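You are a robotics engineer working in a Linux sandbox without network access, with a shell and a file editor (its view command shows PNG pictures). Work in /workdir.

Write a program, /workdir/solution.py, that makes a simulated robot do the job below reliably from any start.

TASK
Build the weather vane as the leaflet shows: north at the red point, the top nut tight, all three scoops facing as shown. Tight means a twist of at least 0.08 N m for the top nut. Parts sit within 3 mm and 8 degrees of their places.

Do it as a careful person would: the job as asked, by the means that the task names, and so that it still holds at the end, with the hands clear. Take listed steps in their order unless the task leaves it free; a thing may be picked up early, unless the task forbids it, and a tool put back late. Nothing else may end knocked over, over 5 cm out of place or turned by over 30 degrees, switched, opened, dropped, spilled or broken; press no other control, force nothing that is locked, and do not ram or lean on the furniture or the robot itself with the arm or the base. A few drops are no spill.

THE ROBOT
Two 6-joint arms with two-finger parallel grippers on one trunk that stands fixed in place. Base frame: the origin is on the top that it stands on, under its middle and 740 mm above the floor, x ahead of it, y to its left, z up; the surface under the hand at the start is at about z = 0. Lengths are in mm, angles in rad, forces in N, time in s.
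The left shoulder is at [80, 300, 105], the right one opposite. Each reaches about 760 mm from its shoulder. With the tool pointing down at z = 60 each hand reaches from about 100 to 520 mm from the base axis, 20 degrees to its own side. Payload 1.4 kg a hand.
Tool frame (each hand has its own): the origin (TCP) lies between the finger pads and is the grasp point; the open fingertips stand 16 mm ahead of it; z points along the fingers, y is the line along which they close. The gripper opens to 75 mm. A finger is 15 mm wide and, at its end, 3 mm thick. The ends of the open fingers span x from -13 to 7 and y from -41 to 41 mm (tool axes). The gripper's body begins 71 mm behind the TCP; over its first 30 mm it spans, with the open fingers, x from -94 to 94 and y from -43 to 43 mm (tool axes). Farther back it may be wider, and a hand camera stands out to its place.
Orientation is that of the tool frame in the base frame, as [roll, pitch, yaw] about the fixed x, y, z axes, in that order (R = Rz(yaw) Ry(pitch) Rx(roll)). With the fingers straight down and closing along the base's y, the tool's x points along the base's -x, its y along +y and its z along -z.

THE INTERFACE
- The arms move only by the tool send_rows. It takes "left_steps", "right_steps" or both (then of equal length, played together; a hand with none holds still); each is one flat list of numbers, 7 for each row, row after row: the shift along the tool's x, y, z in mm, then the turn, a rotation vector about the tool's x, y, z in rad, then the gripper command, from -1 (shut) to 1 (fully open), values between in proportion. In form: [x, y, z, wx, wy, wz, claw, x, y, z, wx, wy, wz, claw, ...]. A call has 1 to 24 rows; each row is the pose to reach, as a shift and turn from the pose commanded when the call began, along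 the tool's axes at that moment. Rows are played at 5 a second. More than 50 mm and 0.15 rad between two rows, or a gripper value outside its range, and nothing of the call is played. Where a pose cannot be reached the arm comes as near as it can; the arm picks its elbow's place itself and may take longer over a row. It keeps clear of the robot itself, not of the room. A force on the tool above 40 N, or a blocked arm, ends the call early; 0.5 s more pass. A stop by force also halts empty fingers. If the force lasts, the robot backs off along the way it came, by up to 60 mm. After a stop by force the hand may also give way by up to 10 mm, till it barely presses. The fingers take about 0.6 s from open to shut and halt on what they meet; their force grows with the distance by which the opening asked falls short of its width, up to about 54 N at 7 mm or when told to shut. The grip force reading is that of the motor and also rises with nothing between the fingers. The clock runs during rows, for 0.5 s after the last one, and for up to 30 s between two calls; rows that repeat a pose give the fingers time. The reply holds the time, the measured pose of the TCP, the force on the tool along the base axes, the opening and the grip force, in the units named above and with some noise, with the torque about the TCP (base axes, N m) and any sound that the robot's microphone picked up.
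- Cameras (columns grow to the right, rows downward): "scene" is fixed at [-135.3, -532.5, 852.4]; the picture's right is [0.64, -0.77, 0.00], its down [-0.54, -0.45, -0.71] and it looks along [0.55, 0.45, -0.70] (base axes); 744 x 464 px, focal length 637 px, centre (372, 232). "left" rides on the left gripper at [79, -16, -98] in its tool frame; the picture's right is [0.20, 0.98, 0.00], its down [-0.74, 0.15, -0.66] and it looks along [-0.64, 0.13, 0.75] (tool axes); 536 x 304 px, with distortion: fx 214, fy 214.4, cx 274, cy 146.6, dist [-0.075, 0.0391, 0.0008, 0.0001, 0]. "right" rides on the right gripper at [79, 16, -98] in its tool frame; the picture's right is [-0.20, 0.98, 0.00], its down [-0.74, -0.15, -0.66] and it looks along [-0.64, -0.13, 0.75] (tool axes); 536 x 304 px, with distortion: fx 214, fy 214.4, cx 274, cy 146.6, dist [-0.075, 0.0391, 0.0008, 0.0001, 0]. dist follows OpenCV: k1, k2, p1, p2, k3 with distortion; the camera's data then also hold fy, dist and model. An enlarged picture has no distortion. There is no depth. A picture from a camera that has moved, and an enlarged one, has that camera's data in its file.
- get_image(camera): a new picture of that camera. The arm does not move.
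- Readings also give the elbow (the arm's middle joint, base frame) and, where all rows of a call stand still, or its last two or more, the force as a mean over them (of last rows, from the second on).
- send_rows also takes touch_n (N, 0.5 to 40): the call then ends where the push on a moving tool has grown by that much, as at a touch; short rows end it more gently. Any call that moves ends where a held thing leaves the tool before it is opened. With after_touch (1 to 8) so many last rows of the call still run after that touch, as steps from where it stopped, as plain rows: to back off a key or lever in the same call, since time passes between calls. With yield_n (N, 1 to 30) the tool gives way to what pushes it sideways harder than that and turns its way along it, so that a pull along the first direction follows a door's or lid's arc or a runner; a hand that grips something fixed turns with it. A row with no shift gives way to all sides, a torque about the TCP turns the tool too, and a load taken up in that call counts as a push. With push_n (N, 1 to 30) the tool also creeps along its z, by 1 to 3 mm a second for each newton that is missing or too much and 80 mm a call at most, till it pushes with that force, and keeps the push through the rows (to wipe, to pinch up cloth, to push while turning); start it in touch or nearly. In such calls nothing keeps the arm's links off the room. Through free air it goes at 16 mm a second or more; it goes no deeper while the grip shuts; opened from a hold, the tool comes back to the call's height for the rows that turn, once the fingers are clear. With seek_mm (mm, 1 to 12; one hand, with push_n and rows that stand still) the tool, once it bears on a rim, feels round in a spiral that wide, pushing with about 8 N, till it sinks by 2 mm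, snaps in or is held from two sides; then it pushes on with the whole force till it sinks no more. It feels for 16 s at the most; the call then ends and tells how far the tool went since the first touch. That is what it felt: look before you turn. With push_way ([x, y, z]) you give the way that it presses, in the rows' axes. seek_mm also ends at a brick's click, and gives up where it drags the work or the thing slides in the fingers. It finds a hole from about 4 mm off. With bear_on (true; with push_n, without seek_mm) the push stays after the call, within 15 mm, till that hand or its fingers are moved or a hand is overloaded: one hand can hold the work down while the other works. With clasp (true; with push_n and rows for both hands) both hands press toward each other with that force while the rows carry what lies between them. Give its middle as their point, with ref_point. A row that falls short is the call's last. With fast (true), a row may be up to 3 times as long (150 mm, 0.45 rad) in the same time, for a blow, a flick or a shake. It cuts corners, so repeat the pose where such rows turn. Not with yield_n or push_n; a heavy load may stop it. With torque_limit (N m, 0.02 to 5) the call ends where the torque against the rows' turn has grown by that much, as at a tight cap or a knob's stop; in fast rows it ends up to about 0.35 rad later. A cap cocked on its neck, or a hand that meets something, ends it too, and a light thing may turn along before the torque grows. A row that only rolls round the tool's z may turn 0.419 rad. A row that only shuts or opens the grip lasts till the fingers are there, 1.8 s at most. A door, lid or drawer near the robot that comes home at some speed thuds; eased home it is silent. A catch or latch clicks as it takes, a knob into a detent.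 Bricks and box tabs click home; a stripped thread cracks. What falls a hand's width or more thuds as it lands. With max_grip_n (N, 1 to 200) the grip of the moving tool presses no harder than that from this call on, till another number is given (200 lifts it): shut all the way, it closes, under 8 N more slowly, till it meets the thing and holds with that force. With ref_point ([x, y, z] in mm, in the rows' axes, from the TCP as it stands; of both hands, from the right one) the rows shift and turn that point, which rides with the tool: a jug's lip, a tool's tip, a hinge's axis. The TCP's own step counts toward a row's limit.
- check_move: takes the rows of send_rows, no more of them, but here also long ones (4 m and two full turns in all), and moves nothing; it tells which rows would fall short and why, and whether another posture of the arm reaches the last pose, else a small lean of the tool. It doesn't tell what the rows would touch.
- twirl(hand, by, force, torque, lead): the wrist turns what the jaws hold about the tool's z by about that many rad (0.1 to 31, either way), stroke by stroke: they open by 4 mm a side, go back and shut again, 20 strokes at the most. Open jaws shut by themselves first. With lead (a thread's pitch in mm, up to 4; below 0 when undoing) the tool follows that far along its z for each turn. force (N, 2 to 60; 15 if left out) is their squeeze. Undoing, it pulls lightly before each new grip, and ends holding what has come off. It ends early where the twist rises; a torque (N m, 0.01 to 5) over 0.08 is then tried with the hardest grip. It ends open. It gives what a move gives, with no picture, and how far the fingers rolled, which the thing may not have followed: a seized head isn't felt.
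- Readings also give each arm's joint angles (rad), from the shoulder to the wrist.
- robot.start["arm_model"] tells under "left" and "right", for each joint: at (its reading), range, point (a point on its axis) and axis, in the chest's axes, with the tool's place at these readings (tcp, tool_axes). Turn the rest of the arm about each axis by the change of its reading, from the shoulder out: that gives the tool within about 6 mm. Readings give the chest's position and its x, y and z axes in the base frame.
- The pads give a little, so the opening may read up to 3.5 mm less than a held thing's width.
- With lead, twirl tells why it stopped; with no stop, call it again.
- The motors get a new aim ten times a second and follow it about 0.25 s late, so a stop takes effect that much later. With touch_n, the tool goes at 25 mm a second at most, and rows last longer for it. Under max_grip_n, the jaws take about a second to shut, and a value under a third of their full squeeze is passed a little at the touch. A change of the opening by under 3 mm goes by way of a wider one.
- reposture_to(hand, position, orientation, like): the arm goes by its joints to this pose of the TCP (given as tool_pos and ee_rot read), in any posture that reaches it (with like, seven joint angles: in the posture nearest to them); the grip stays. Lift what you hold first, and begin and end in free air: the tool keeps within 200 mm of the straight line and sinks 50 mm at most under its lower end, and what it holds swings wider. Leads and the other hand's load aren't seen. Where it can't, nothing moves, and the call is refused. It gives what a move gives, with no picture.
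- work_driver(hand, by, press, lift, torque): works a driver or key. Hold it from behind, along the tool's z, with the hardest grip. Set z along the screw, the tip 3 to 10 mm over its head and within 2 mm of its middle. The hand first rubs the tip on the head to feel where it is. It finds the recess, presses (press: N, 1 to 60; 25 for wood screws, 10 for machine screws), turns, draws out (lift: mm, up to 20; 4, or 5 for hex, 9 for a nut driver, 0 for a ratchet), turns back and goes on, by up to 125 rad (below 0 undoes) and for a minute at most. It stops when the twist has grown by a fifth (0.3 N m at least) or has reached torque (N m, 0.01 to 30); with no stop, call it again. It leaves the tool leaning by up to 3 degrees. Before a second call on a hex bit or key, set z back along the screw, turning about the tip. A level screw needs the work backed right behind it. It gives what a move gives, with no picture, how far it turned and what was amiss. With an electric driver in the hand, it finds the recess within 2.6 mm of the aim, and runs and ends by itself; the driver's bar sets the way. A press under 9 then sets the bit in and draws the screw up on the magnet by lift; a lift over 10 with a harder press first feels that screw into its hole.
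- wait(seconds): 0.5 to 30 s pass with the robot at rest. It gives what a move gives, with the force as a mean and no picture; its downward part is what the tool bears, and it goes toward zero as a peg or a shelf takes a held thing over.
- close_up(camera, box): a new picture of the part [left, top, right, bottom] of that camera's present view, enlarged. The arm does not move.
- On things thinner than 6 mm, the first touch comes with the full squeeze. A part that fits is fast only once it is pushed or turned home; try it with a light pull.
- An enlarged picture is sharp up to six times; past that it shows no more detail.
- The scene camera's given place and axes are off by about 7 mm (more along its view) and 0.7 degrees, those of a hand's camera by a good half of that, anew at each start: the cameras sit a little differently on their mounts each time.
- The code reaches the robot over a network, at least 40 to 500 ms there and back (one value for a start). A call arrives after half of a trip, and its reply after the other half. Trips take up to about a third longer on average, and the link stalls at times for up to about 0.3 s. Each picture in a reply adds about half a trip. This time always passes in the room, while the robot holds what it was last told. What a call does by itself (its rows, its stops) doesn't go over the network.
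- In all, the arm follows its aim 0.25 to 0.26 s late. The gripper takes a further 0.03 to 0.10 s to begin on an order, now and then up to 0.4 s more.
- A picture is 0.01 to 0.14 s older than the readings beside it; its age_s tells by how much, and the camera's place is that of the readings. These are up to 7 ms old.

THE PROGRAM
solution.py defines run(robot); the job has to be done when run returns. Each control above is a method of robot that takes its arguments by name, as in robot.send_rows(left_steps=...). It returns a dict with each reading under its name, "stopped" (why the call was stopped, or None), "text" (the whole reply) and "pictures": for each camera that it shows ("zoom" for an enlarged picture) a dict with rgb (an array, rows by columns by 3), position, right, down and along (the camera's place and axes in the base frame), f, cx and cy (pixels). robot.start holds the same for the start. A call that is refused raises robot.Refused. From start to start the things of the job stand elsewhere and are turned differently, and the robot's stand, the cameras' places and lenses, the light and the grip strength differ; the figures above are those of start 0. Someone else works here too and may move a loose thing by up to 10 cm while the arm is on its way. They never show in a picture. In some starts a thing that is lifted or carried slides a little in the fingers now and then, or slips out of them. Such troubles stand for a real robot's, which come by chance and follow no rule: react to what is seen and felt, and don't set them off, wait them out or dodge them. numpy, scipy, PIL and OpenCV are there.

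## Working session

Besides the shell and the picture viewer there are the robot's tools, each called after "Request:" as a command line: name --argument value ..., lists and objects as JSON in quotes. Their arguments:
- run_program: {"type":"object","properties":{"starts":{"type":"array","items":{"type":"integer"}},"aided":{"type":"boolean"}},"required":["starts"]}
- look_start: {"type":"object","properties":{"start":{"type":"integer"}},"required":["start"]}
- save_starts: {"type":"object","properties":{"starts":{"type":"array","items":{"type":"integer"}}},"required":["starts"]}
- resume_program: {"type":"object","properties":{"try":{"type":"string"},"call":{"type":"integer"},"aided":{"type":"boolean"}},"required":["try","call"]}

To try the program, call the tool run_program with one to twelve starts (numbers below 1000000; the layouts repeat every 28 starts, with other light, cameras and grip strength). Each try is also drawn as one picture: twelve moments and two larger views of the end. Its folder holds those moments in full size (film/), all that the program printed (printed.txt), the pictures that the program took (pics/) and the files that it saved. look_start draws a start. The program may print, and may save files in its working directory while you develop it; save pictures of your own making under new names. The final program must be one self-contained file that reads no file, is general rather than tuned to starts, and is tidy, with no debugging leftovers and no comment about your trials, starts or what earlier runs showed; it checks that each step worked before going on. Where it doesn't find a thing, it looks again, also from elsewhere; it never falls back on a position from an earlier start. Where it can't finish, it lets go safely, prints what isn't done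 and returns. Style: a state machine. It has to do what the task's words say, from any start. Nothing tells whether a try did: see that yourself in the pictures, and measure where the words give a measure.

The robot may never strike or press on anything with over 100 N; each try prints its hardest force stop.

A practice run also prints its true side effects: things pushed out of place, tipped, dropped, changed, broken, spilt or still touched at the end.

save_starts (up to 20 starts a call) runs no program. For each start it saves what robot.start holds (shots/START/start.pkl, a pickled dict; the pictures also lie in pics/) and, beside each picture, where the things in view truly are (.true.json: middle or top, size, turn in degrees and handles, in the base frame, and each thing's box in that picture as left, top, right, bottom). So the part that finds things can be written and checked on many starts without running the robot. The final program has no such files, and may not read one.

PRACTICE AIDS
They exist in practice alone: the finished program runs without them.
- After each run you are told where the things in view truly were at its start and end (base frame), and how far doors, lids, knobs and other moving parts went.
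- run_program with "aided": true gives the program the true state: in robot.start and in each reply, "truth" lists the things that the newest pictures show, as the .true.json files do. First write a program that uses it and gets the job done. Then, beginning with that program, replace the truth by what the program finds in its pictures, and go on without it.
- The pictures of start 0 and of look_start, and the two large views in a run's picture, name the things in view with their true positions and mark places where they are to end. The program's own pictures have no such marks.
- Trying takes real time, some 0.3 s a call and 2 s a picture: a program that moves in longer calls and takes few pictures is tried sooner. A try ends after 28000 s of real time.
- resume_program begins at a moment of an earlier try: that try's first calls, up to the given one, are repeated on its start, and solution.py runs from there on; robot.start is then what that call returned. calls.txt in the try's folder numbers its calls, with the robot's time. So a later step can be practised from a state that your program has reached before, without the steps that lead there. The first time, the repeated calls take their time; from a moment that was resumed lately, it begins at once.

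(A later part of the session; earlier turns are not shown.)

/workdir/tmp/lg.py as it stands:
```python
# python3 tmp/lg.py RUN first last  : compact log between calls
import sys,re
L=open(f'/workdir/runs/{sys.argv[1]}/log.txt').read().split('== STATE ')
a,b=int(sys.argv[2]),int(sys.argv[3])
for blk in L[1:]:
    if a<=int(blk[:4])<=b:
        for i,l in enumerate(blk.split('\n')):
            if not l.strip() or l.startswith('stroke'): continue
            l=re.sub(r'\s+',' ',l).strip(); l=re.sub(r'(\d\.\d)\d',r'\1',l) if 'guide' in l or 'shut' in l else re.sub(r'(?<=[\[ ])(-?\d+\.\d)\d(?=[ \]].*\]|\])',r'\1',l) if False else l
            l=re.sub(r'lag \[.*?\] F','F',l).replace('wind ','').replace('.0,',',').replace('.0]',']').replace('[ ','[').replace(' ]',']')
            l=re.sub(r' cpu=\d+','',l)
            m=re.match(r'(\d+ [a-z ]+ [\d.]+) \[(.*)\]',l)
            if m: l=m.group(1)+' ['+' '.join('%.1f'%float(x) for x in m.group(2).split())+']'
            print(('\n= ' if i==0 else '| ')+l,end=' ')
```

```bash
cd /workdir && cat src/j_grip.py src/f_arm.py
```

```text
# ---------------------------------------------------------------- choosing a grip

BACK_OFF = 48.0


@functools.cache
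def grip_table(kind):
    """Tool poses in a part's frame that grip it, with the part's width between the pads and a cost."""
    rows = []

    def add(turn, point, width, cost, depths):
        for depth, extra in depths:
            rows.append((pose(point, turn) @ pose((np.interp(depth, (6, 14), (3, 0)), 0, -depth)), width, cost + extra))

    def lean_turn(heading, lean):
        return leaning((0, 0, 0), heading * DEG, lean * DEG)[:3, :3]

    if kind in SIGNS:
        for heading, lean, (height, cost) in itertools.product((90, 270), range(-90, 91, 10), ((33, 0), (39, 0.7))):
            add(lean_turn(heading, lean), (0, 0, height), 5, cost + abs(lean - 10) / 90, ((6, 0), (11, 0.3)))
        for heading, lean, (height, cost) in itertools.product((0, 180), range(-120, 121, 10), ((31, 1.2), (22, 1.4))):
            add(lean_turn(heading, lean), (0, 0, height), 34, cost + abs(lean) / 200, ((7, 0), (11, 0.2), (13, 0.5)))
            if 70 <= abs(lean) <= 110:
                add(lean_turn(heading, lean), (0, 0, height), 34, cost + abs(abs(lean) - 90) / 40, ((15.5, 1), (17, 1.3)))
    elif kind == 'scoop':
        for twist, lean, flip in itertools.product(range(-75, 76, 15), range(-180, 180, 15), (0, 180)):
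            turn = rot(X * twist * DEG) @ lean_turn(180, lean) @ rot(Z * flip * DEG)
            cost = abs(twist) / 70 + 0.3 * bool(flip) + abs(lean - 55) / 200
            add(turn, (-1.5, 0, 0), 40, cost, ((6, 0), (10, 0.4), (12.5, 1.2)))
        for heading, lean, height in itertools.product(range(0, 360, 90), range(-180, 180, 15), (-27, -31)):
            add(lean_turn(heading, lean), (STEM_BACK, 0, height), 6.4, 1.5, ((10, 0), (13.5, 0.3)))
    else:
        width, heights, ideal = {'sleeve': (18, ((55, 0), (44, 0.4)), 45),
                                 'arrow': (19, ((33, 0), (27, 0.3)), 35),
                                 'wheel': (24, ((13, 0), (15.5, 0.3), (18, 0.7)), 30),
                                 'nut': (26, ((11, 0), (15, 0.1)), 35)}[kind]
        for heading, lean, (height, cost) in itertools.product(range(0, 360, 15), range(-60, 121, 10), heights):
            add(lean_turn(heading, lean), (0, 0, height), width, cost + abs(lean - ideal) / 80, ((6, 0), (10.5, 0.3)))
        # A part that has fallen over is taken from its underside: the wheel by a spoke, the others by their feet.
        for heading, lean in itertools.product(range(0, 360, 30), range(60, 241, 20)):
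            if kind != 'wheel':
                add(lean_turn(heading, lean), (0, 0, 9), width, 1.8, ((7, 0), (12, 0.3)))
            elif heading % 60 == 0:
                add(lean_turn(heading, lean), spun(np.array([42.0, 0, 4]), (heading + 180 * (heading % 120 > 0)) * DEG), 8, 2.5, ((8, 0),))
    poses, widths, costs = (np.array(column) for column in zip(*rows))
    good = np.ones(len(poses), bool)
    for width in np.unique(widths):
        for spare, back in ((3, 0), (14, 0), (14, 12), (14, 25)):
            balls, some = hand_balls(0, width + spare), good & (widths == width)
            centres = carried(balls, poses[some] @ pose(-back * Z))
            good[some] = (SHAPES[kind].gap(centres, balls[:, 3] + 1) - balls[:, 3]).min(1) > 0.8
    return poses[good], widths[good], costs[good]


def raised_by(T, heights):
    """Poses (..., 4, 4) moved up by each of the heights, which make a new last axis."""
    return T[..., None, :, :] + np.array([pose(Z * height) - np.eye(4) for height in heights])


def backed_by(T, distances):
    return T[..., None, :, :] @ np.array([pose(-Z * distance) for distance in distances])


def strain(q, grace=0.0):
    """The cost of a row of postures (..., n, 6): none where all joints are well inside their ranges."""
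    spare = comfort(q).min(-1)
    return np.where(spare > -grace, 1.5 * np.maximum(1 - spare / 0.22, 0) ** 2 + 0.1 * np.abs(q[..., 0, 4]), np.inf)


def squeeze(gap, least):
    """The cost of passing an obstacle at this distance."""
    return float(1.5 * max(1 - (gap - least) / 8, 0) ** 2) if gap > least else np.inf


class Goal:
    """Poses that will do for a part, their costs, and how far above them its way down begins.

    turns tell for each pose how far the wheel has to be turned first.
    """

    def __init__(self, poses, rise, costs=0.0, turns=0.0):
        self.poses, self.rise = np.array(poses), rise
        self.costs, self.turns = np.zeros(len(self.poses)) + costs, np.zeros(len(self.poses)) + turns


class Plan:
    """Which arm takes a part by which grip, how much wider it opens, and to which pose of a goal it goes."""

    def __init__(self, arm, start, grip, width, spare, goal, choice, cost):
        self.arm, self.start, self.grip, self.width, self.spare, self.cost = arm, start, grip, width, spare, cost
        self.seat, self.rise, self.turn = goal.poses[choice], goal.rise, goal.turns[choice]


class Planner:
    """Finds grips by which a part can be taken from where it is and be set where it is to go.

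    A daring one lets the hand brush what is near, and come within the sweep of the arrow.
    """

    def __init__(self, room, thing, daring=False):
        self.room, self.thing, self.least = room, thing, -1.5 if daring else 1.0
        self.grips, self.widths, self.costs = grip_table(thing.kind)
        self.obstacles = [t for t in room.obstacles(but=[thing]) if not (daring and t.kind == 'sweep')]

    @staticmethod
    def taking(arm, tools):
        return arm.joints(np.concatenate([backed_by(tools, (0, 12, 28, BACK_OFF)), raised_by(tools, (20,))], -3))

    def ways_to_take(self, arm, start):
        """The grips that may serve, by a quick test of the room for the hand; and the costs and postures of all."""
        postures = self.taking(arm, start @ self.grips)
        costs = self.costs + strain(postures) + self.thing.shunning(arm, start @ self.grips)
        for width in np.unique(self.widths):
            balls, some = hand_balls(arm.side, width + 8), np.nonzero((self.widths == width) & np.isfinite(costs))[0]
            balls = np.vstack([balls[:-45:3], balls[-45:]])
            if len(some):
                gaps = self.room.gaps(carried(balls, start @ self.grips[some]), balls[:, 3], self.obstacles, 2)
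                costs[some[gaps <= self.least]] = np.inf
        return np.nonzero(np.isfinite(costs))[0], costs, postures

    def room_to_take(self, arm, q, width):
        """The cost of the room round the open fingers, and how much wider than the part they open."""
        best = np.inf, 0
        for spare, extra in ((24, 0), (14, 0.3), (8, 0.9)):
            gap = self.room.clearance(arm, q, hand_balls(arm.side, width + spare), self.obstacles, 10)
            best = min(best, (extra + squeeze(gap.min(), self.least), spare))
            if best[0] <= extra + 0.3:
                break
        return best

    def room_to_set(self, arm, grip, width, goal, choice, grace=0.0):
        """The cost of the room round the hand on its way down to a pose of the goal and back."""
        tool, heights = goal.poses[choice] @ grip, np.linspace(0, goal.rise, int(goal.rise / 30) + 2)
        q = arm.joints(np.concatenate([backed_by(tool, (0, 15, 35)), raised_by(tool, heights[1:])]))
        if comfort(q).min() <= -grace:
            return np.inf
        move, rotor = self.room.about_mast(goal.turns[choice]), self.room.rotor()
        obstacles = [thing.moved(move) if thing in rotor else thing for thing in self.obstacles]
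        gap = self.room.clearance(arm, q, hand_balls(arm.side, width + 9), obstacles, 10).min()
        return squeeze(gap, self.least - 30 * grace)

    @staticmethod
    def reach(arm, grips, goal, grace=0.0):
        """The cost of the arm's postures at a goal, for each grip and each of its poses."""
        ends = arm.joints(raised_by(goal.poses[None] @ grips[:, None], (0, goal.rise)))
        return goal.costs + strain(ends, grace) + 0.15 * np.nan_to_num(np.abs(ends[..., 0, 5]))

    def plan(self, start, goal, effort=500):
        """The cheapest plan from a start pose to a goal, or None."""
        pairs, postures = [], {}
        for arm in self.room.arms:
            some, costs, postures[arm.side] = self.ways_to_take(arm, start)
            total = costs[some, None] + self.reach(arm, self.grips[some], goal)
            pairs += [(total[i, k], arm.side, some[i], k) for i, k in zip(*np.nonzero(np.isfinite(total)))]
        best, taken, checks = None, {}, 0
        for cost, side, i, k in sorted(pairs):
            if checks > effort or (best and best.cost <= cost + 0.1):
                break
            arm = self.room.arms[side < 0]
            if (side, i) not in taken:
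                taken[side, i], checks = self.room_to_take(arm, postures[side][i], self.widths[i]), checks + 1
            cost += taken[side, i][0]
            if cost < (best.cost - 0.1 if best else np.inf):
                cost, checks = cost + self.room_to_set(arm, self.grips[i], self.widths[i], goal, k), checks + 1
                if cost < (best.cost if best else np.inf):
                    best = Plan(arm, start, self.grips[i], self.widths[i], taken[side, i][1], goal, k, cost)
        return best

    def plan_held(self, arm, goal, grace=0.04):
        """The cheapest plan for the part as it now lies in the hand, or None."""
        grip, width, best = inv(arm.grip), arm.reading('grip_width') + 1.5, None
        costs = self.reach(arm, grip[None], goal, grace)[0]
        for k in np.argsort(costs)[:60]:
            if costs[k] >= (best.cost - 0.1 if best else np.inf):
                break
            cost = costs[k] + self.room_to_set(arm, grip, width, goal, k, grace)
            if cost < (best.cost if best else np.inf):
                best = Plan(arm, self.thing.pose, grip, width, 9, goal, k, cost)
        return best


class Handover:
    """Plans by which a part passes from the hand of the giver to the other one, and on to its goal."""

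    SPARE = 16

    def __init__(self, planner, giver, goal):
        self.planner, self.room, self.goal = planner, planner.room, goal
        self.giver, self.taker = giver, planner.room.other(giver)
        self.totals = planner.costs[:, None] + planner.reach(self.taker, planner.grips, goal)

    def apart(self, grip, width, some):
        """How far the taker, coming in for some of its grips, keeps from the giver, which then lets go and draws back."""
        held, left = (hand_balls(self.giver.side, width + spare) for spare in (0, 9))
        giving = Cloud(np.vstack([placed(held, grip)] + [placed(left, T) for T in backed_by(grip, (0, 15, 35))]))
        gaps, widths = np.full(len(some), 10.0), self.planner.widths[some]
        for width, (spare, back) in itertools.product(np.unique(widths), ((0, 0), (self.SPARE, 0), (self.SPARE, 25))):
            balls, alike = hand_balls(self.taker.side, width + spare), (widths == width) & (gaps > 0)
            centres = carried(balls, self.planner.grips[some[alike]] @ pose(-back * Z))
            gaps[alike] = np.minimum(gaps[alike], (giving.gap(centres, balls[:, 3] + 10) - balls[:, 3]).min(1))
        return gaps

    def meeting(self, grips, widths, count=5000):
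        """A pose of the part, low over a free spot, at which both hands can hold it by their grips; or None."""
        room, arms = self.room, (self.giver, self.taker)
        poses = np.tile(np.eye(4), (count, 1, 1))
        poses[:, :3, :3] = Rotation.from_quat(room.random.normal(size=(count, 4))).as_matrix()
        poses[:, :3, 3] = room.random.uniform((190, -260, 90), (430, 260, 330), (count, 3))
        q = [arm.joints(backed_by(poses @ grip, (0, BACK_OFF))) for arm, grip in zip(arms, grips)]
        over_vane = np.linalg.norm(poses[:, :2, 3] - room.base.pose[:2, 3], axis=1) < 130
        costs = strain(q[0]) + strain(q[1]) + poses[:, 2, 3] / 300 + over_vane
        loads = [hand_balls(arm.side, width + self.SPARE) for arm, width in zip(arms, widths)]
        obstacles = self.planner.obstacles + [Thing('sweep', ROTOR_SWEEP, room.base.pose)]

        def roomy(i, own, other):
            links = room.bulk(arms[other].body(q[other][i], np.zeros((0, 4))))
            return room.clearance(arms[own], q[own][i], loads[own], obstacles + [links]).min() > 18

        return next((poses[i] for i in np.argsort(costs)[:80] if np.isfinite(costs[i]) and roomy(i, 0, 1) and roomy(i, 1, 0)), None)

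    def plan(self, grip, width):
        """The taker's plan, which starts at the meeting of the hands, if the giver has this grip; or None."""
        planner, costs = self.planner, self.totals.min(1)
        some = np.argsort(costs)[:min(np.isfinite(costs).sum(), 300)]
        extras = {i: squeeze(gap, 0.5) for i, gap in zip(some, self.apart(grip, width, some)) if gap > 0.5}
        meetings = 0
        for i in sorted(extras, key=lambda i: costs[i] + extras[i])[:40]:
            settings = [(self.totals[i, k] + planner.room_to_set(self.taker, planner.grips[i], planner.widths[i], self.goal, k), k)
                        for k in np.argsort(self.totals[i])[:4] if np.isfinite(self.totals[i, k])]
            cost, k = min(settings)
            if np.isfinite(cost) and meetings < 5:
                meetings, meeting = meetings + 1, self.meeting((grip, planner.grips[i]), (width, planner.widths[i]))
                if meeting is not None:
                    return Plan(self.taker, meeting, planner.grips[i], planner.widths[i], self.SPARE, self.goal, k, cost + extras[i])
        return None


def plan_handover(planner, start, goal):
    """A plan that picks a part up so that the other hand can take it over, or None."""
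    plans = []
    for arm in planner.room.arms:
        some, costs, postures = planner.ways_to_take(arm, start)
        ways = [(i, *planner.room_to_take(arm, postures[i], planner.widths[i])) for i in sorted(some, key=costs.item)[:80]]
        ways = sorted((costs[i] + cost, i, spare) for i, cost, spare in ways if np.isfinite(cost))
        handover = Handover(planner, arm, goal) if ways else None
        for cost, i, spare in ways[:4] + ways[4:40:4]:
            onward = handover.plan(planner.grips[i], planner.widths[i])
            if onward:
                ending = Goal([onward.seat], onward.rise, turns=onward.turn)
                plans.append(Plan(arm, start, planner.grips[i], planner.widths[i], spare, ending, 0, cost + onward.cost))
                break
    return min(plans, key=lambda plan: plan.cost, default=None)


# ---------------------------------------------------------------- moving an arm

class Setback(Exception):
    """A step went wrong; the job may go on after a new look."""


class Refusal(Setback):
    """The robot would not make a move that was planned."""


# Spreads of an arm's errors: six joint zeros, the pose of its foot and the pose of its camera.
SPREADS = np.r_[np.array([0.4, 0.5, 1.5, 2, 2, 2.5]) * DEG, 6, 4, 2.5, np.array([0.2, 0.4, 0.2]) * DEG,
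                3, 3, 3, np.array([0.2, 0.3, 0.2]) * DEG]
USUAL_ERRORS = np.r_[np.zeros(10), -0.85 * DEG, np.zeros(7)]
JOINT_SPRINGS = np.array([80, 80, 80, 10, 10, 10]) * 1000.0


class Link:
    """The robot and its latest readings, which both arms share."""

    def __init__(self, robot):
        self.robot = robot
        self.note(robot.start)

    def note(self, reply):
        self.readings = reply
        self.poses = {name: pose(reply[f'{name}_tool_pos'],
                                 Rotation.from_euler('xyz', reply[f'{name}_ee_rot']).as_matrix())
                      for name in ('left', 'right')}


class Arm:
    """One arm. Joint angles are as read; poses are true ones unless they are called read."""

    def __init__(self, link, name):
        self.link, self.name, self.side = link, name, 1 if name == 'left' else -1
        self.aim, self.opening = self.read_pose(), 75.0
        view = View(link.robot.start['pictures'][name])
        palm = view.log[int(view.centre[1] + 1.3 * PALM * view.f):-8, view.size[0] // 3:-view.size[0] // 3]
        self.cast = np.median(palm[..., ::2] - palm[..., 1:2], (0, 1))
        self.mount, self.lens = inv(self.aim) @ view.pose, (view.f, view.centre + 0.5, view.size)
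        self.errors, self.sightings, self.fingers = USUAL_ERRORS.copy(), [], None
        self.held, self.grip = None, np.eye(4)

    def reading(self, what):
        return self.link.readings[f'{self.name}_{what}']

    def read_pose(self):
        return self.link.poses[self.name]

    @property
    def q(self):
        return inverse(self.side, self.read_pose())

    @property
    def tool(self):
        return self.tool_at(self.q)

    @property
    def aimed(self):
        """Where the tool would be if it had followed its command."""
        return self.tool_at(inverse(self.side, self.aim))

    @property
    def empty(self):
        return self.reading('grip_width') < 1.2

    def foot(self, errors):
        return shifted(turned_about(np.eye(4), np.array([60, 300 * self.side, 60]), errors[9:12]), errors[6:9])

    def tool_at(self, q, errors=None):
        errors = self.errors if errors is None else errors
        return self.foot(errors) @ forward(self.side, q + errors[:6] + sag(self.side, q))

    def camera(self, errors=None):
        """The camera's pose in the tool's frame."""
        errors = self.errors if errors is None else errors
        return nudged(self.mount, errors[12:])

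    def joints(self, T):
        q = inverse(self.side, inv(self.foot(self.errors)) @ T) - self.errors[:6]
        return q - sag(self.side, q)

    def load(self, opening=None):
        """Balls round the hand and round what it holds, in the tool's frame."""
        balls = hand_balls(self.side, self.reading('grip_width') if opening is None else opening)
        return np.vstack([balls, placed(self.held.shape.filling, self.grip)]) if self.held else balls

    def balls(self, q, load):
        """Centres (n, balls, 3) and radii of the load's balls and then of the links', for joint angles (n, 6)."""
        q = np.atleast_2d(q)
        shoulder, elbow, wrist, cuff, tool = chain(self.side, q + self.errors[:6] + sag(self.side, q))
        links = [wrist + cuff @ [x, 0, -WRIST] for x in (70, 40)]
        links += [wrist + t * (elbow - wrist) for t in (0, 0.2, 0.4, 0.6, 0.8)]
        links += [elbow + t * (shoulder - elbow) for t in (0, 0.2, 0.4, 0.6, 0.8)]
        centres = apply(self.foot(self.errors), np.concatenate([carried(load, tool), np.stack(links, 1)], 1))
        return centres, np.r_[load[:, 3], 38, 38, 45, 42, 42, 42, 50, 52, 45, 42, 42, 45]

    def body(self, q=None, load=None):
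        """Balls (x, y, z, radius) round the whole arm, at one or more postures."""
        centres, radii = self.balls(self.q if q is None else q, self.load() if load is None else load)
        return np.c_[centres.reshape(-1, 3), np.tile(radii, len(centres))]

    def steps(self, read_poses):
        """The arguments of a call that has one row for each read pose."""
        claw = np.clip(self.opening / 37.5 - 1, -1, 1)
        rows, turn = [], np.zeros(3)
        for step in inv(self.aim) @ np.array(read_poses):
            short = rotvec(step)
            turn = short if norm(short - turn) < np.pi else short - 2 * np.pi * unit(short)
            rows += [*step[:3, 3], *turn, claw]
        return {f'{self.name}_steps': [float(value) for value in rows]}

    def play(self, read_poses, rest=0, **options):
        """Plays one row for each read pose. Returns why the robot stopped, if it did."""
        read_poses = list(read_poses) + [read_poses[-1]] * rest
        if not np.isfinite(read_poses).all():
            raise Setback(f'the {self.name} arm cannot reach that far')
        for first in range(0, len(read_poses), 24):
            chunk = read_poses[first:first + 24]
            reply = self.link.robot.send_rows(**self.steps(chunk), **options)
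            self.link.note(reply)
            self.aim = chunk[-1]
            if reply['stopped'] or 'out of reach' in reply['text']:
                self.aim = self.read_pose()
                return reply['stopped'] or 'out of reach'
        return None

    def allows(self, route):
        """Whether the robot, which keeps clear of itself, would go along a route of joint angles."""
        poses = self.rows(route, 12)
        picks = np.unique(np.linspace(0, len(poses) - 1, 24).astype(int))
        return 'fall short' not in self.link.robot.check_move(**self.steps([poses[i] for i in picks]))['text']

    def rows(self, route, pace):
        """Read poses along a route of joint angles, eased at both ends, at most pace mm apart."""
        route = np.vstack([inverse(self.side, self.aim), route])
        fine = np.vstack([np.linspace(a, b, 12, endpoint=False) for a, b in zip(route, route[1:])] + [route[-1]])
        poses = forward(self.side, fine)
        shifts = np.linalg.norm(np.diff(poses[:, :3, 3], axis=0), axis=1)
        turns = Rotation.from_matrix(poses[1:, :3, :3] @ poses[:-1, :3, :3].transpose(0, 2, 1)).magnitude()
        clock = np.r_[0, np.cumsum(np.maximum(shifts / pace, turns / min(0.135, pace / 150)) + 1e-9)]
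        speeds = np.r_[0.5, np.ones(int(np.ceil(clock[-1])) - 1), 0.5] if clock[-1] > 1 else np.ones(1)
        ticks = np.cumsum(speeds) / speeds.sum() * clock[-1]
        return list(forward(self.side, np.stack([np.interp(ticks, clock, column) for column in fine.T], -1)))

    def follow(self, route, pace=40, rest=0):
        """Goes along a route of joint angles through free air; if something is in the way, it stops pushing."""
        stopped = self.play(self.rows(route, pace), rest)
        miss = difference(self.aim, self.read_pose())
        if not stopped and (norm(miss[:3]) > 20 or norm(miss[3:]) > 6 * DEG):
            stopped = self.play(self.rows([self.q], 10), 2) or 'it touches something'
        if stopped:
            raise Setback(f'the {self.name} arm was held up ({stopped})')

    def line(self, T):
        """Joint angles along the straight way to a pose."""
        start = self.aimed
        step = difference(T, start)
        count = int(max(norm(step[:3]) / 15, norm(step[3:]) / 0.08)) + 1
        route = self.joints(np.array([nudged(start, step * k / count) for k in range(1, count + 1)]))
        if slack(route).min() < 0:
            raise Setback(f'the {self.name} arm cannot reach that far')
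        return route

    def glide(self, T, pace=15, rest=0):
        self.follow(self.line(T), pace, rest)

    def settle(self, T, within=0.8, tries=2):
        """Brings the tool to a pose close by, making up for the friction in the joints."""
        for _ in range(tries):
            miss = difference(T, self.tool)
            if norm(miss[:3]) < within and norm(miss[3:]) < within * DEG:
                break
            self.glide(nudged(self.aimed, 0.7 * miss), 6, 2)

    def pressing(self, T, point, force):
        """The read pose to command so that the tool, held at T by what it touches at point, pushes with force."""
        q = self.joints(T)
        tools = forward(self.side, q + np.vstack([np.zeros(6), 1e-4 * np.eye(6)]))
        places = tools @ np.r_[apply(inv(T), point), 1]
        torques = (places[1:, :3] - places[0, :3]) @ force / 1e-4
        return forward(self.side, q + torques / JOINT_SPRINGS)

    def set_jaws(self, opening, rest=0, **options):
        self.opening = opening
        self.play([self.aim], rest, **options)

    def blind(self, local):
        """Which points, given in the camera's frame, are out of its picture or behind the open hand."""
        f, centre, size = self.lens
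        pixels = local[..., :2] / np.maximum(local[..., 2:], 1) * f + centre
        mask = np.ones(size[::-1], np.uint8)
        mask[14:int(centre[1] + PALM * f) - 6, 20:-20] = 0
        for *place, radius in placed(finger_pair(75), inv(self.camera())):
            spot = np.array(place[:2]) / place[2] * f + centre
            cv2.circle(mask, tuple(spot.astype(int)), int(radius / place[2] * f + 7), 1, -1)
        pixels = np.clip(np.nan_to_num(pixels), 0, size - 1).astype(int)
        return mask[pixels[..., 1], pixels[..., 0]] > 0

    def look(self, points=None, border=12):
        """A picture of the hand's camera, enlarged round the points if there are any."""
        f, centre, size = self.lens
        if points is None:
            picture = self.link.robot.get_image(camera=self.name)['pictures'][self.name]
        else:
            local = apply(inv(self.tool @ self.camera()), points)
            flat = local[:, :2] / np.maximum(local[:, 2:], 20)
            square = np.minimum(np.sum(flat ** 2, 1, keepdims=True), 2)
            pixels = np.clip(flat * (1 - 0.075 * square + 0.039 * square ** 2) * f + centre, 0, size)
            low, high = pixels.min(0), pixels.max(0)
            half = np.clip(np.max(((high - low) / 2 + border) / size), 0.09, 0.5) * size
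            middle = np.clip((low + high) / 2, half, size - half)
            frame = [int(round(value)) for value in (*(middle - half), *(middle + half))]
            picture = self.link.robot.close_up(camera=self.name, box=frame)['pictures']['zoom']
        view = View(picture, self.cast)
        self.link.poses[self.name] = view.pose @ inv(self.mount)
        view.pose = self.tool @ self.camera()
        return view
```

```bash
cd /workdir && python3 tmp/lg.py 026_start164 540 642 | cut -c1-200; cat tmp/ck.py
```

```text
= 0540_recover_scoop t=1078 | truth 544 three-armed wheel [332, -8, 148] -31.0 1 | truth 544 scoop [285, -56, 183] 42.0 10 | truth 544 scoop [324, 66, 170] 88.0 1 | base shift 0.52 [-0.55 0.89 0. 0. 0
= 0546_carry_scoop t=1090 | 187 held scoop 0.40 [-1.1 2.8 1.6 -1.1 0.8 -0.1] 
= 0548_fit_scoop t=1095 | truth 550 scoop [266, -42, 203] 20.0 12 | 188 wheel 0.52 [-0.2 0.1 0.2 -1.4 0.1 0.3] | 189 wheel 0.52 [-0.2 0.1 0.2 -1.4 0.1 0.3] | 190 anchor 0.53 [-0.3 0.2 0.3 -1.1 0.2 0.1
= 0560_recover_scoop t=1123 | truth 564 scoop [269, -41, 184] 26.0 13 | truth 564 scoop [327, 66, 171] 87.0 0 | 200 wheel 0.50 [1.1 -0.7 0.0 -0.1 0.2 -2.3] 
= 0564_carry_scoop t=1130 | 201 held scoop 0.46 [-0.1 -0.8 -0.1 0.9 0.8 -3.1] 
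= 0566_fit_scoop t=1133 | truth 568 scoop [268, -39, 197] 27.0 14 | 202 wheel 0.50 [0.4 0.8 0.2 -0.4 -0.2 -0.1] | 203 wheel 0.50 [0.4 0.8 0.2 -0.4 -0.2 -0.1] | 204 anchor 0.56 [0.1 0.8 0.4 -0.0 -0.1 0
= 0572_recover_scoop t=1143 | truth 576 scoop [266, -38, 207] 30.0 13 | base shift 0.54 [1. -0.78 0. 0. 0. -0.67] | 214 wheel 0.62 [0.8 1.0 0.5 -0.0 0.1 -0.3] 
= 0578_carry_scoop t=1160 | 215 held scoop 0.53 [-1.1 0.4 -0.9 22.3 -54.9 0.2] 
= 0580_fit_scoop t=1163 | truth 582 scoop [269, -39, 203] 33.0 15 | 216 wheel 0.52 [0.1 1.0 0.3 -0.5 -0.2 0.1] | 217 wheel 0.52 [0.1 1.0 0.3 -0.5 -0.2 0.1] | 218 anchor 0.62 [-0.1 0.4 0.8 -0.0 -0.2 0.
= 0592_recover_scoop t=1192 | truth 597 three-armed wheel [328, -13, 148] -57.0 2 | truth 597 scoop [267, -38, 183] 43.0 15 | truth 597 scoop [352, 58, 169] 63.0 2 | 228 wheel 0.50 [0.7 -0.6 -0.2 -0.8
= 0597_carry_scoop t=1202 | 229 held scoop 0.34 [-0.5 -0.5 -0.8 1.0 -0.6 4.7] 
= 0599_fit_scoop t=1207 | truth 601 scoop [254, -17, 203] 15.0 15 | 230 wheel 0.53 [-0.1 -0.1 0.2 -1.7 1.2 0.2] | 231 wheel 0.53 [-0.1 -0.1 0.2 -1.7 1.2 0.2] | 232 anchor 0.58 [0.2 0.6 0.3 -1.0 0.9 0.
= 0611_recover_scoop t=1234 | truth 615 scoop [254, -15, 187] 13.0 11 | truth 615 scoop [356, 55, 171] 60.0 0 | base shift 0.51 [0.94 -1.22 0. 0. 0. -0.6] | 242 wheel 0.52 [0.9 -0.8 -0.8 0.3 0.2 -3.5]
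= 0617_carry_scoop t=1245 | 243 held scoop 0.43 [1.0 2.2 0.6 0.0 2.7 0.3] 
= 0619_fit_scoop t=1250 | truth 621 scoop [253, -13, 198] 9.0 12 | 244 wheel 0.56 [-0.0 -0.0 0.6 0.2 -0.0 -0.1] | 245 wheel 0.56 [-0.0 -0.0 0.6 0.2 -0.0 -0.1] | 246 anchor 0.60 [-0.1 0.5 0.3 0.1 -0.1 
= 0631_recover_scoop t=1278 | truth 635 scoop [254, -10, 183] 8.0 11 | truth 635 scoop [361, 51, 171] 55.0 2 | 256 wheel 0.54 [0.9 -1.6 -0.3 -0.1 0.2 -4.6] 
= 0635_carry_scoop t=1288 | 257 held scoop 0.47 [0.2 0.8 -0.6 -0.4 0.6 -0.1] 
= 0636_put_down_scoop t=1288 | [639 t1300] guide [0 -1] h=9.5 F [1.2 -3.0 3.5] w 37.8 28.0 [2.0 -3.4 9.9 -1.3 -0.6 0] | [640 t1301] guide [9.5 -0.] h=10.6 F [-1.6 2.4 -0.2] w 37.8 27.8 [3.3 -4.6 9.7 -
= 0642_recover_scoop t=1304 
= 0642_choose_scoop t=1304 | truth 644 scoop [244, -196, 19] 23.0 75 | 258 wheel 0.57 [1.1 -1.1 -0.3 0.3 0.2 -0.1] 
exec(open('/workdir/tmp/lib.py').read()); 
exec(open('/workdir/tmp/dev.py').read().split('import builtins\ndef print')[0])
def note(*a): print(*a)
def show(*a): pass
class Rb:
    class Refused(Exception): pass
def ck(run,pat):
    return restore(Rb(),sorted(glob.glob(f'/workdir/runs/{run}/st/{pat}*'))[0])[0]
```

```bash
cd /workdir && python3 tmp/lg.py 026_start164 548 572 | sed 's/ | /\n   /g' | cut -c1-160 | head -80; ls runs/026_start164/pics | sed -n '195,216p' | tr '\n' ' '
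```

```text
= 0548_fit_scoop t=1095
   truth 550 scoop [266, -42, 203] 20.0 12
   188 wheel 0.52 [-0.2 0.1 0.2 -1.4 0.1 0.3]
   189 wheel 0.52 [-0.2 0.1 0.2 -1.4 0.1 0.3]
   190 anchor 0.53 [-0.3 0.2 0.3 -1.1 0.2 0.1]
   191 anchor 0.56 [0.5 -1.1 0.0 -2.0 -0.4 0.0]
   192 held scoop 0.28 [0.6 -2.4 -0.8 1.0 1.1 -4.4]
   193 held scoop 0.28 [0.6 -2.4 -0.8 1.0 1.1 -4.4]
   truth 553 scoop [268, -40, 192] 25.0 13
   194 wheel 0.52 [-0.6 -0.2 0.3 -1.5 0.1 0.0]
   195 wheel 0.52 [-0.6 -0.2 0.3 -1.5 0.1 0.0]
   196 anchor 0.56 [-0.5 0.2 0.2 -1.2 0.2 0.0]
   197 anchor 0.55 [-0.4 -1.7 -0.5 0.2 1.1 0.1]
   198 held scoop 0.28 [-1.0 3.2 0.5 0.3 0.0 -1.1]
   199 held scoop 0.28 [-1.0 3.2 0.5 0.3 0.0 -1.1]
   [555 t1111] guide [18. 0.] h=19.8 F [-0.8 -0.1 2] w 38.2 28.9 [-1.1 10.5 19.6 -20.1 -1.1 -0]
   [556 t1112] guide [18. 0.] h=17.7 F [-0.4 -0.0 1.3] w 38.2 29.2 [-1.1 10.0 17.5 -20.0 -1.0 -0]
   [557 t1118] guide [8. -3.] h=-8.1 F [-0.0 2.4 0.4] w 38.2 28.7 [2.6 8.8 -8.4 2.3 1.1 1.4]
   [558 t1120] guide [0 -3] h=-8.3 F [0.3 0.1 3.2] w 38.2 29.3 [2.6 5.1 -8.5 1.7 0.6 1.3]
   [559 t1121] guide [0. -4.5] h=-9.4 F [0.1 0.3 3.7] w 38.2 29.2 [2.3 4.8 -9.6 1.5 0.4 1.1]
   [560 t1123] guide [0. -0.] h=-4.2 F [0. 0.3 1.4] w 38.2 29.5 [1.6 1.7 -4.1 0.1 0.0 0.4]
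   >>> Setback: the scoop does not go in. 
= 0560_recover_scoop t=1123
   truth 564 scoop [269, -41, 184] 26.0 13
   truth 564 scoop [327, 66, 171] 87.0 0
   200 wheel 0.50 [1.1 -0.7 0.0 -0.1 0.2 -2.3] 
= 0564_carry_scoop t=1130
   201 held scoop 0.46 [-0.1 -0.8 -0.1 0.9 0.8 -3.1] 
= 0566_fit_scoop t=1133
   truth 568 scoop [268, -39, 197] 27.0 14
   202 wheel 0.50 [0.4 0.8 0.2 -0.4 -0.2 -0.1]
   203 wheel 0.50 [0.4 0.8 0.2 -0.4 -0.2 -0.1]
   204 anchor 0.56 [0.1 0.8 0.4 -0.0 -0.1 0.2]
   205 anchor 0.53 [-0.5 -0.9 0.3 -0.9 -0.8 0.1]
   206 held scoop 0.32 [1.8 -1.0 0.2 0.5 -1.8 -4.4]
   207 held scoop 0.32 [1.8 -1.0 0.2 0.5 -1.8 -4.4]
   208 wheel 0.50 [-0.1 0.5 0.3 -0.2 -0.2 0.4]
   209 wheel 0.50 [-0.1 0.5 0.3 -0.2 -0.2 0.4]
   210 anchor 0.59 [-0.1 0.6 0.5 0.1 0.0 0.1]
   211 anchor 0.59 [-0.2 -1.2 -0.4 0.1 0.3 -0.1]
   212 held scoop 0.31 [-1.5 1.2 0.3 -25.9 57.7 -1.9]
   213 held scoop 0.31 [-1.5 1.2 0.3 -25.9 57.7 -1.9]
   >>> Setback: row 1 steps farther than a row can; nothing moved. 
= 0572_recover_scoop t=1143
   truth 576 scoop [266, -38, 207] 30.0 13
   base shift 0.54 [1. -0.78 0. 0. 0. -0.67]
   214 wheel 0.62 [0.8 1.0 0.5 -0.0 0.1 -0.3] 
328_zoom.json 328_zoom.png 330_zoom.json 330_zoom.png 335_zoom.json 335_zoom.png 341_zoom.json 341_zoom.png 345_zoom.json 345_zoom.png 346_zoom.json 346_zoom.png 348_zoom.json 348_zoom.png 349_zoom.json 349_zoom.png 357_zoom.json 357_zoom.png 461_zoom.json 461_zoom.png 464_zoom.json 464_zoom.png 
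```

```bash
cd /workdir && cat tmp/mo.py; python3 tmp/mo.py 026_start164 4 0.9 192 193 198 199 206 207 212 213
```

```text
import sys,glob,cv2,numpy as np
run=sys.argv[1]; n=int(sys.argv[2]); k=float(sys.argv[3])
ids=[]
for a in sys.argv[4:]:
    if '-' in a: x,y=a.split('-'); ids+=range(int(x),int(y)+1)
    else: ids.append(int(a))
ims=[cv2.imread(f'runs/{run}/dbg/{i:03d}.jpg') for i in ids]; ims=[cv2.resize(cv2.resize(i,(536,304)),None,fx=k,fy=k,interpolation=cv2.INTER_AREA if k<1 else cv2.INTER_CUBIC) for i in ims if i is not None]
while len(ims)%n: ims.append(ims[0]*0)
cv2.imwrite('tmp/a.png',np.vstack([np.hstack(ims[i:i+n]) for i in range(0,len(ims),n)]))
```

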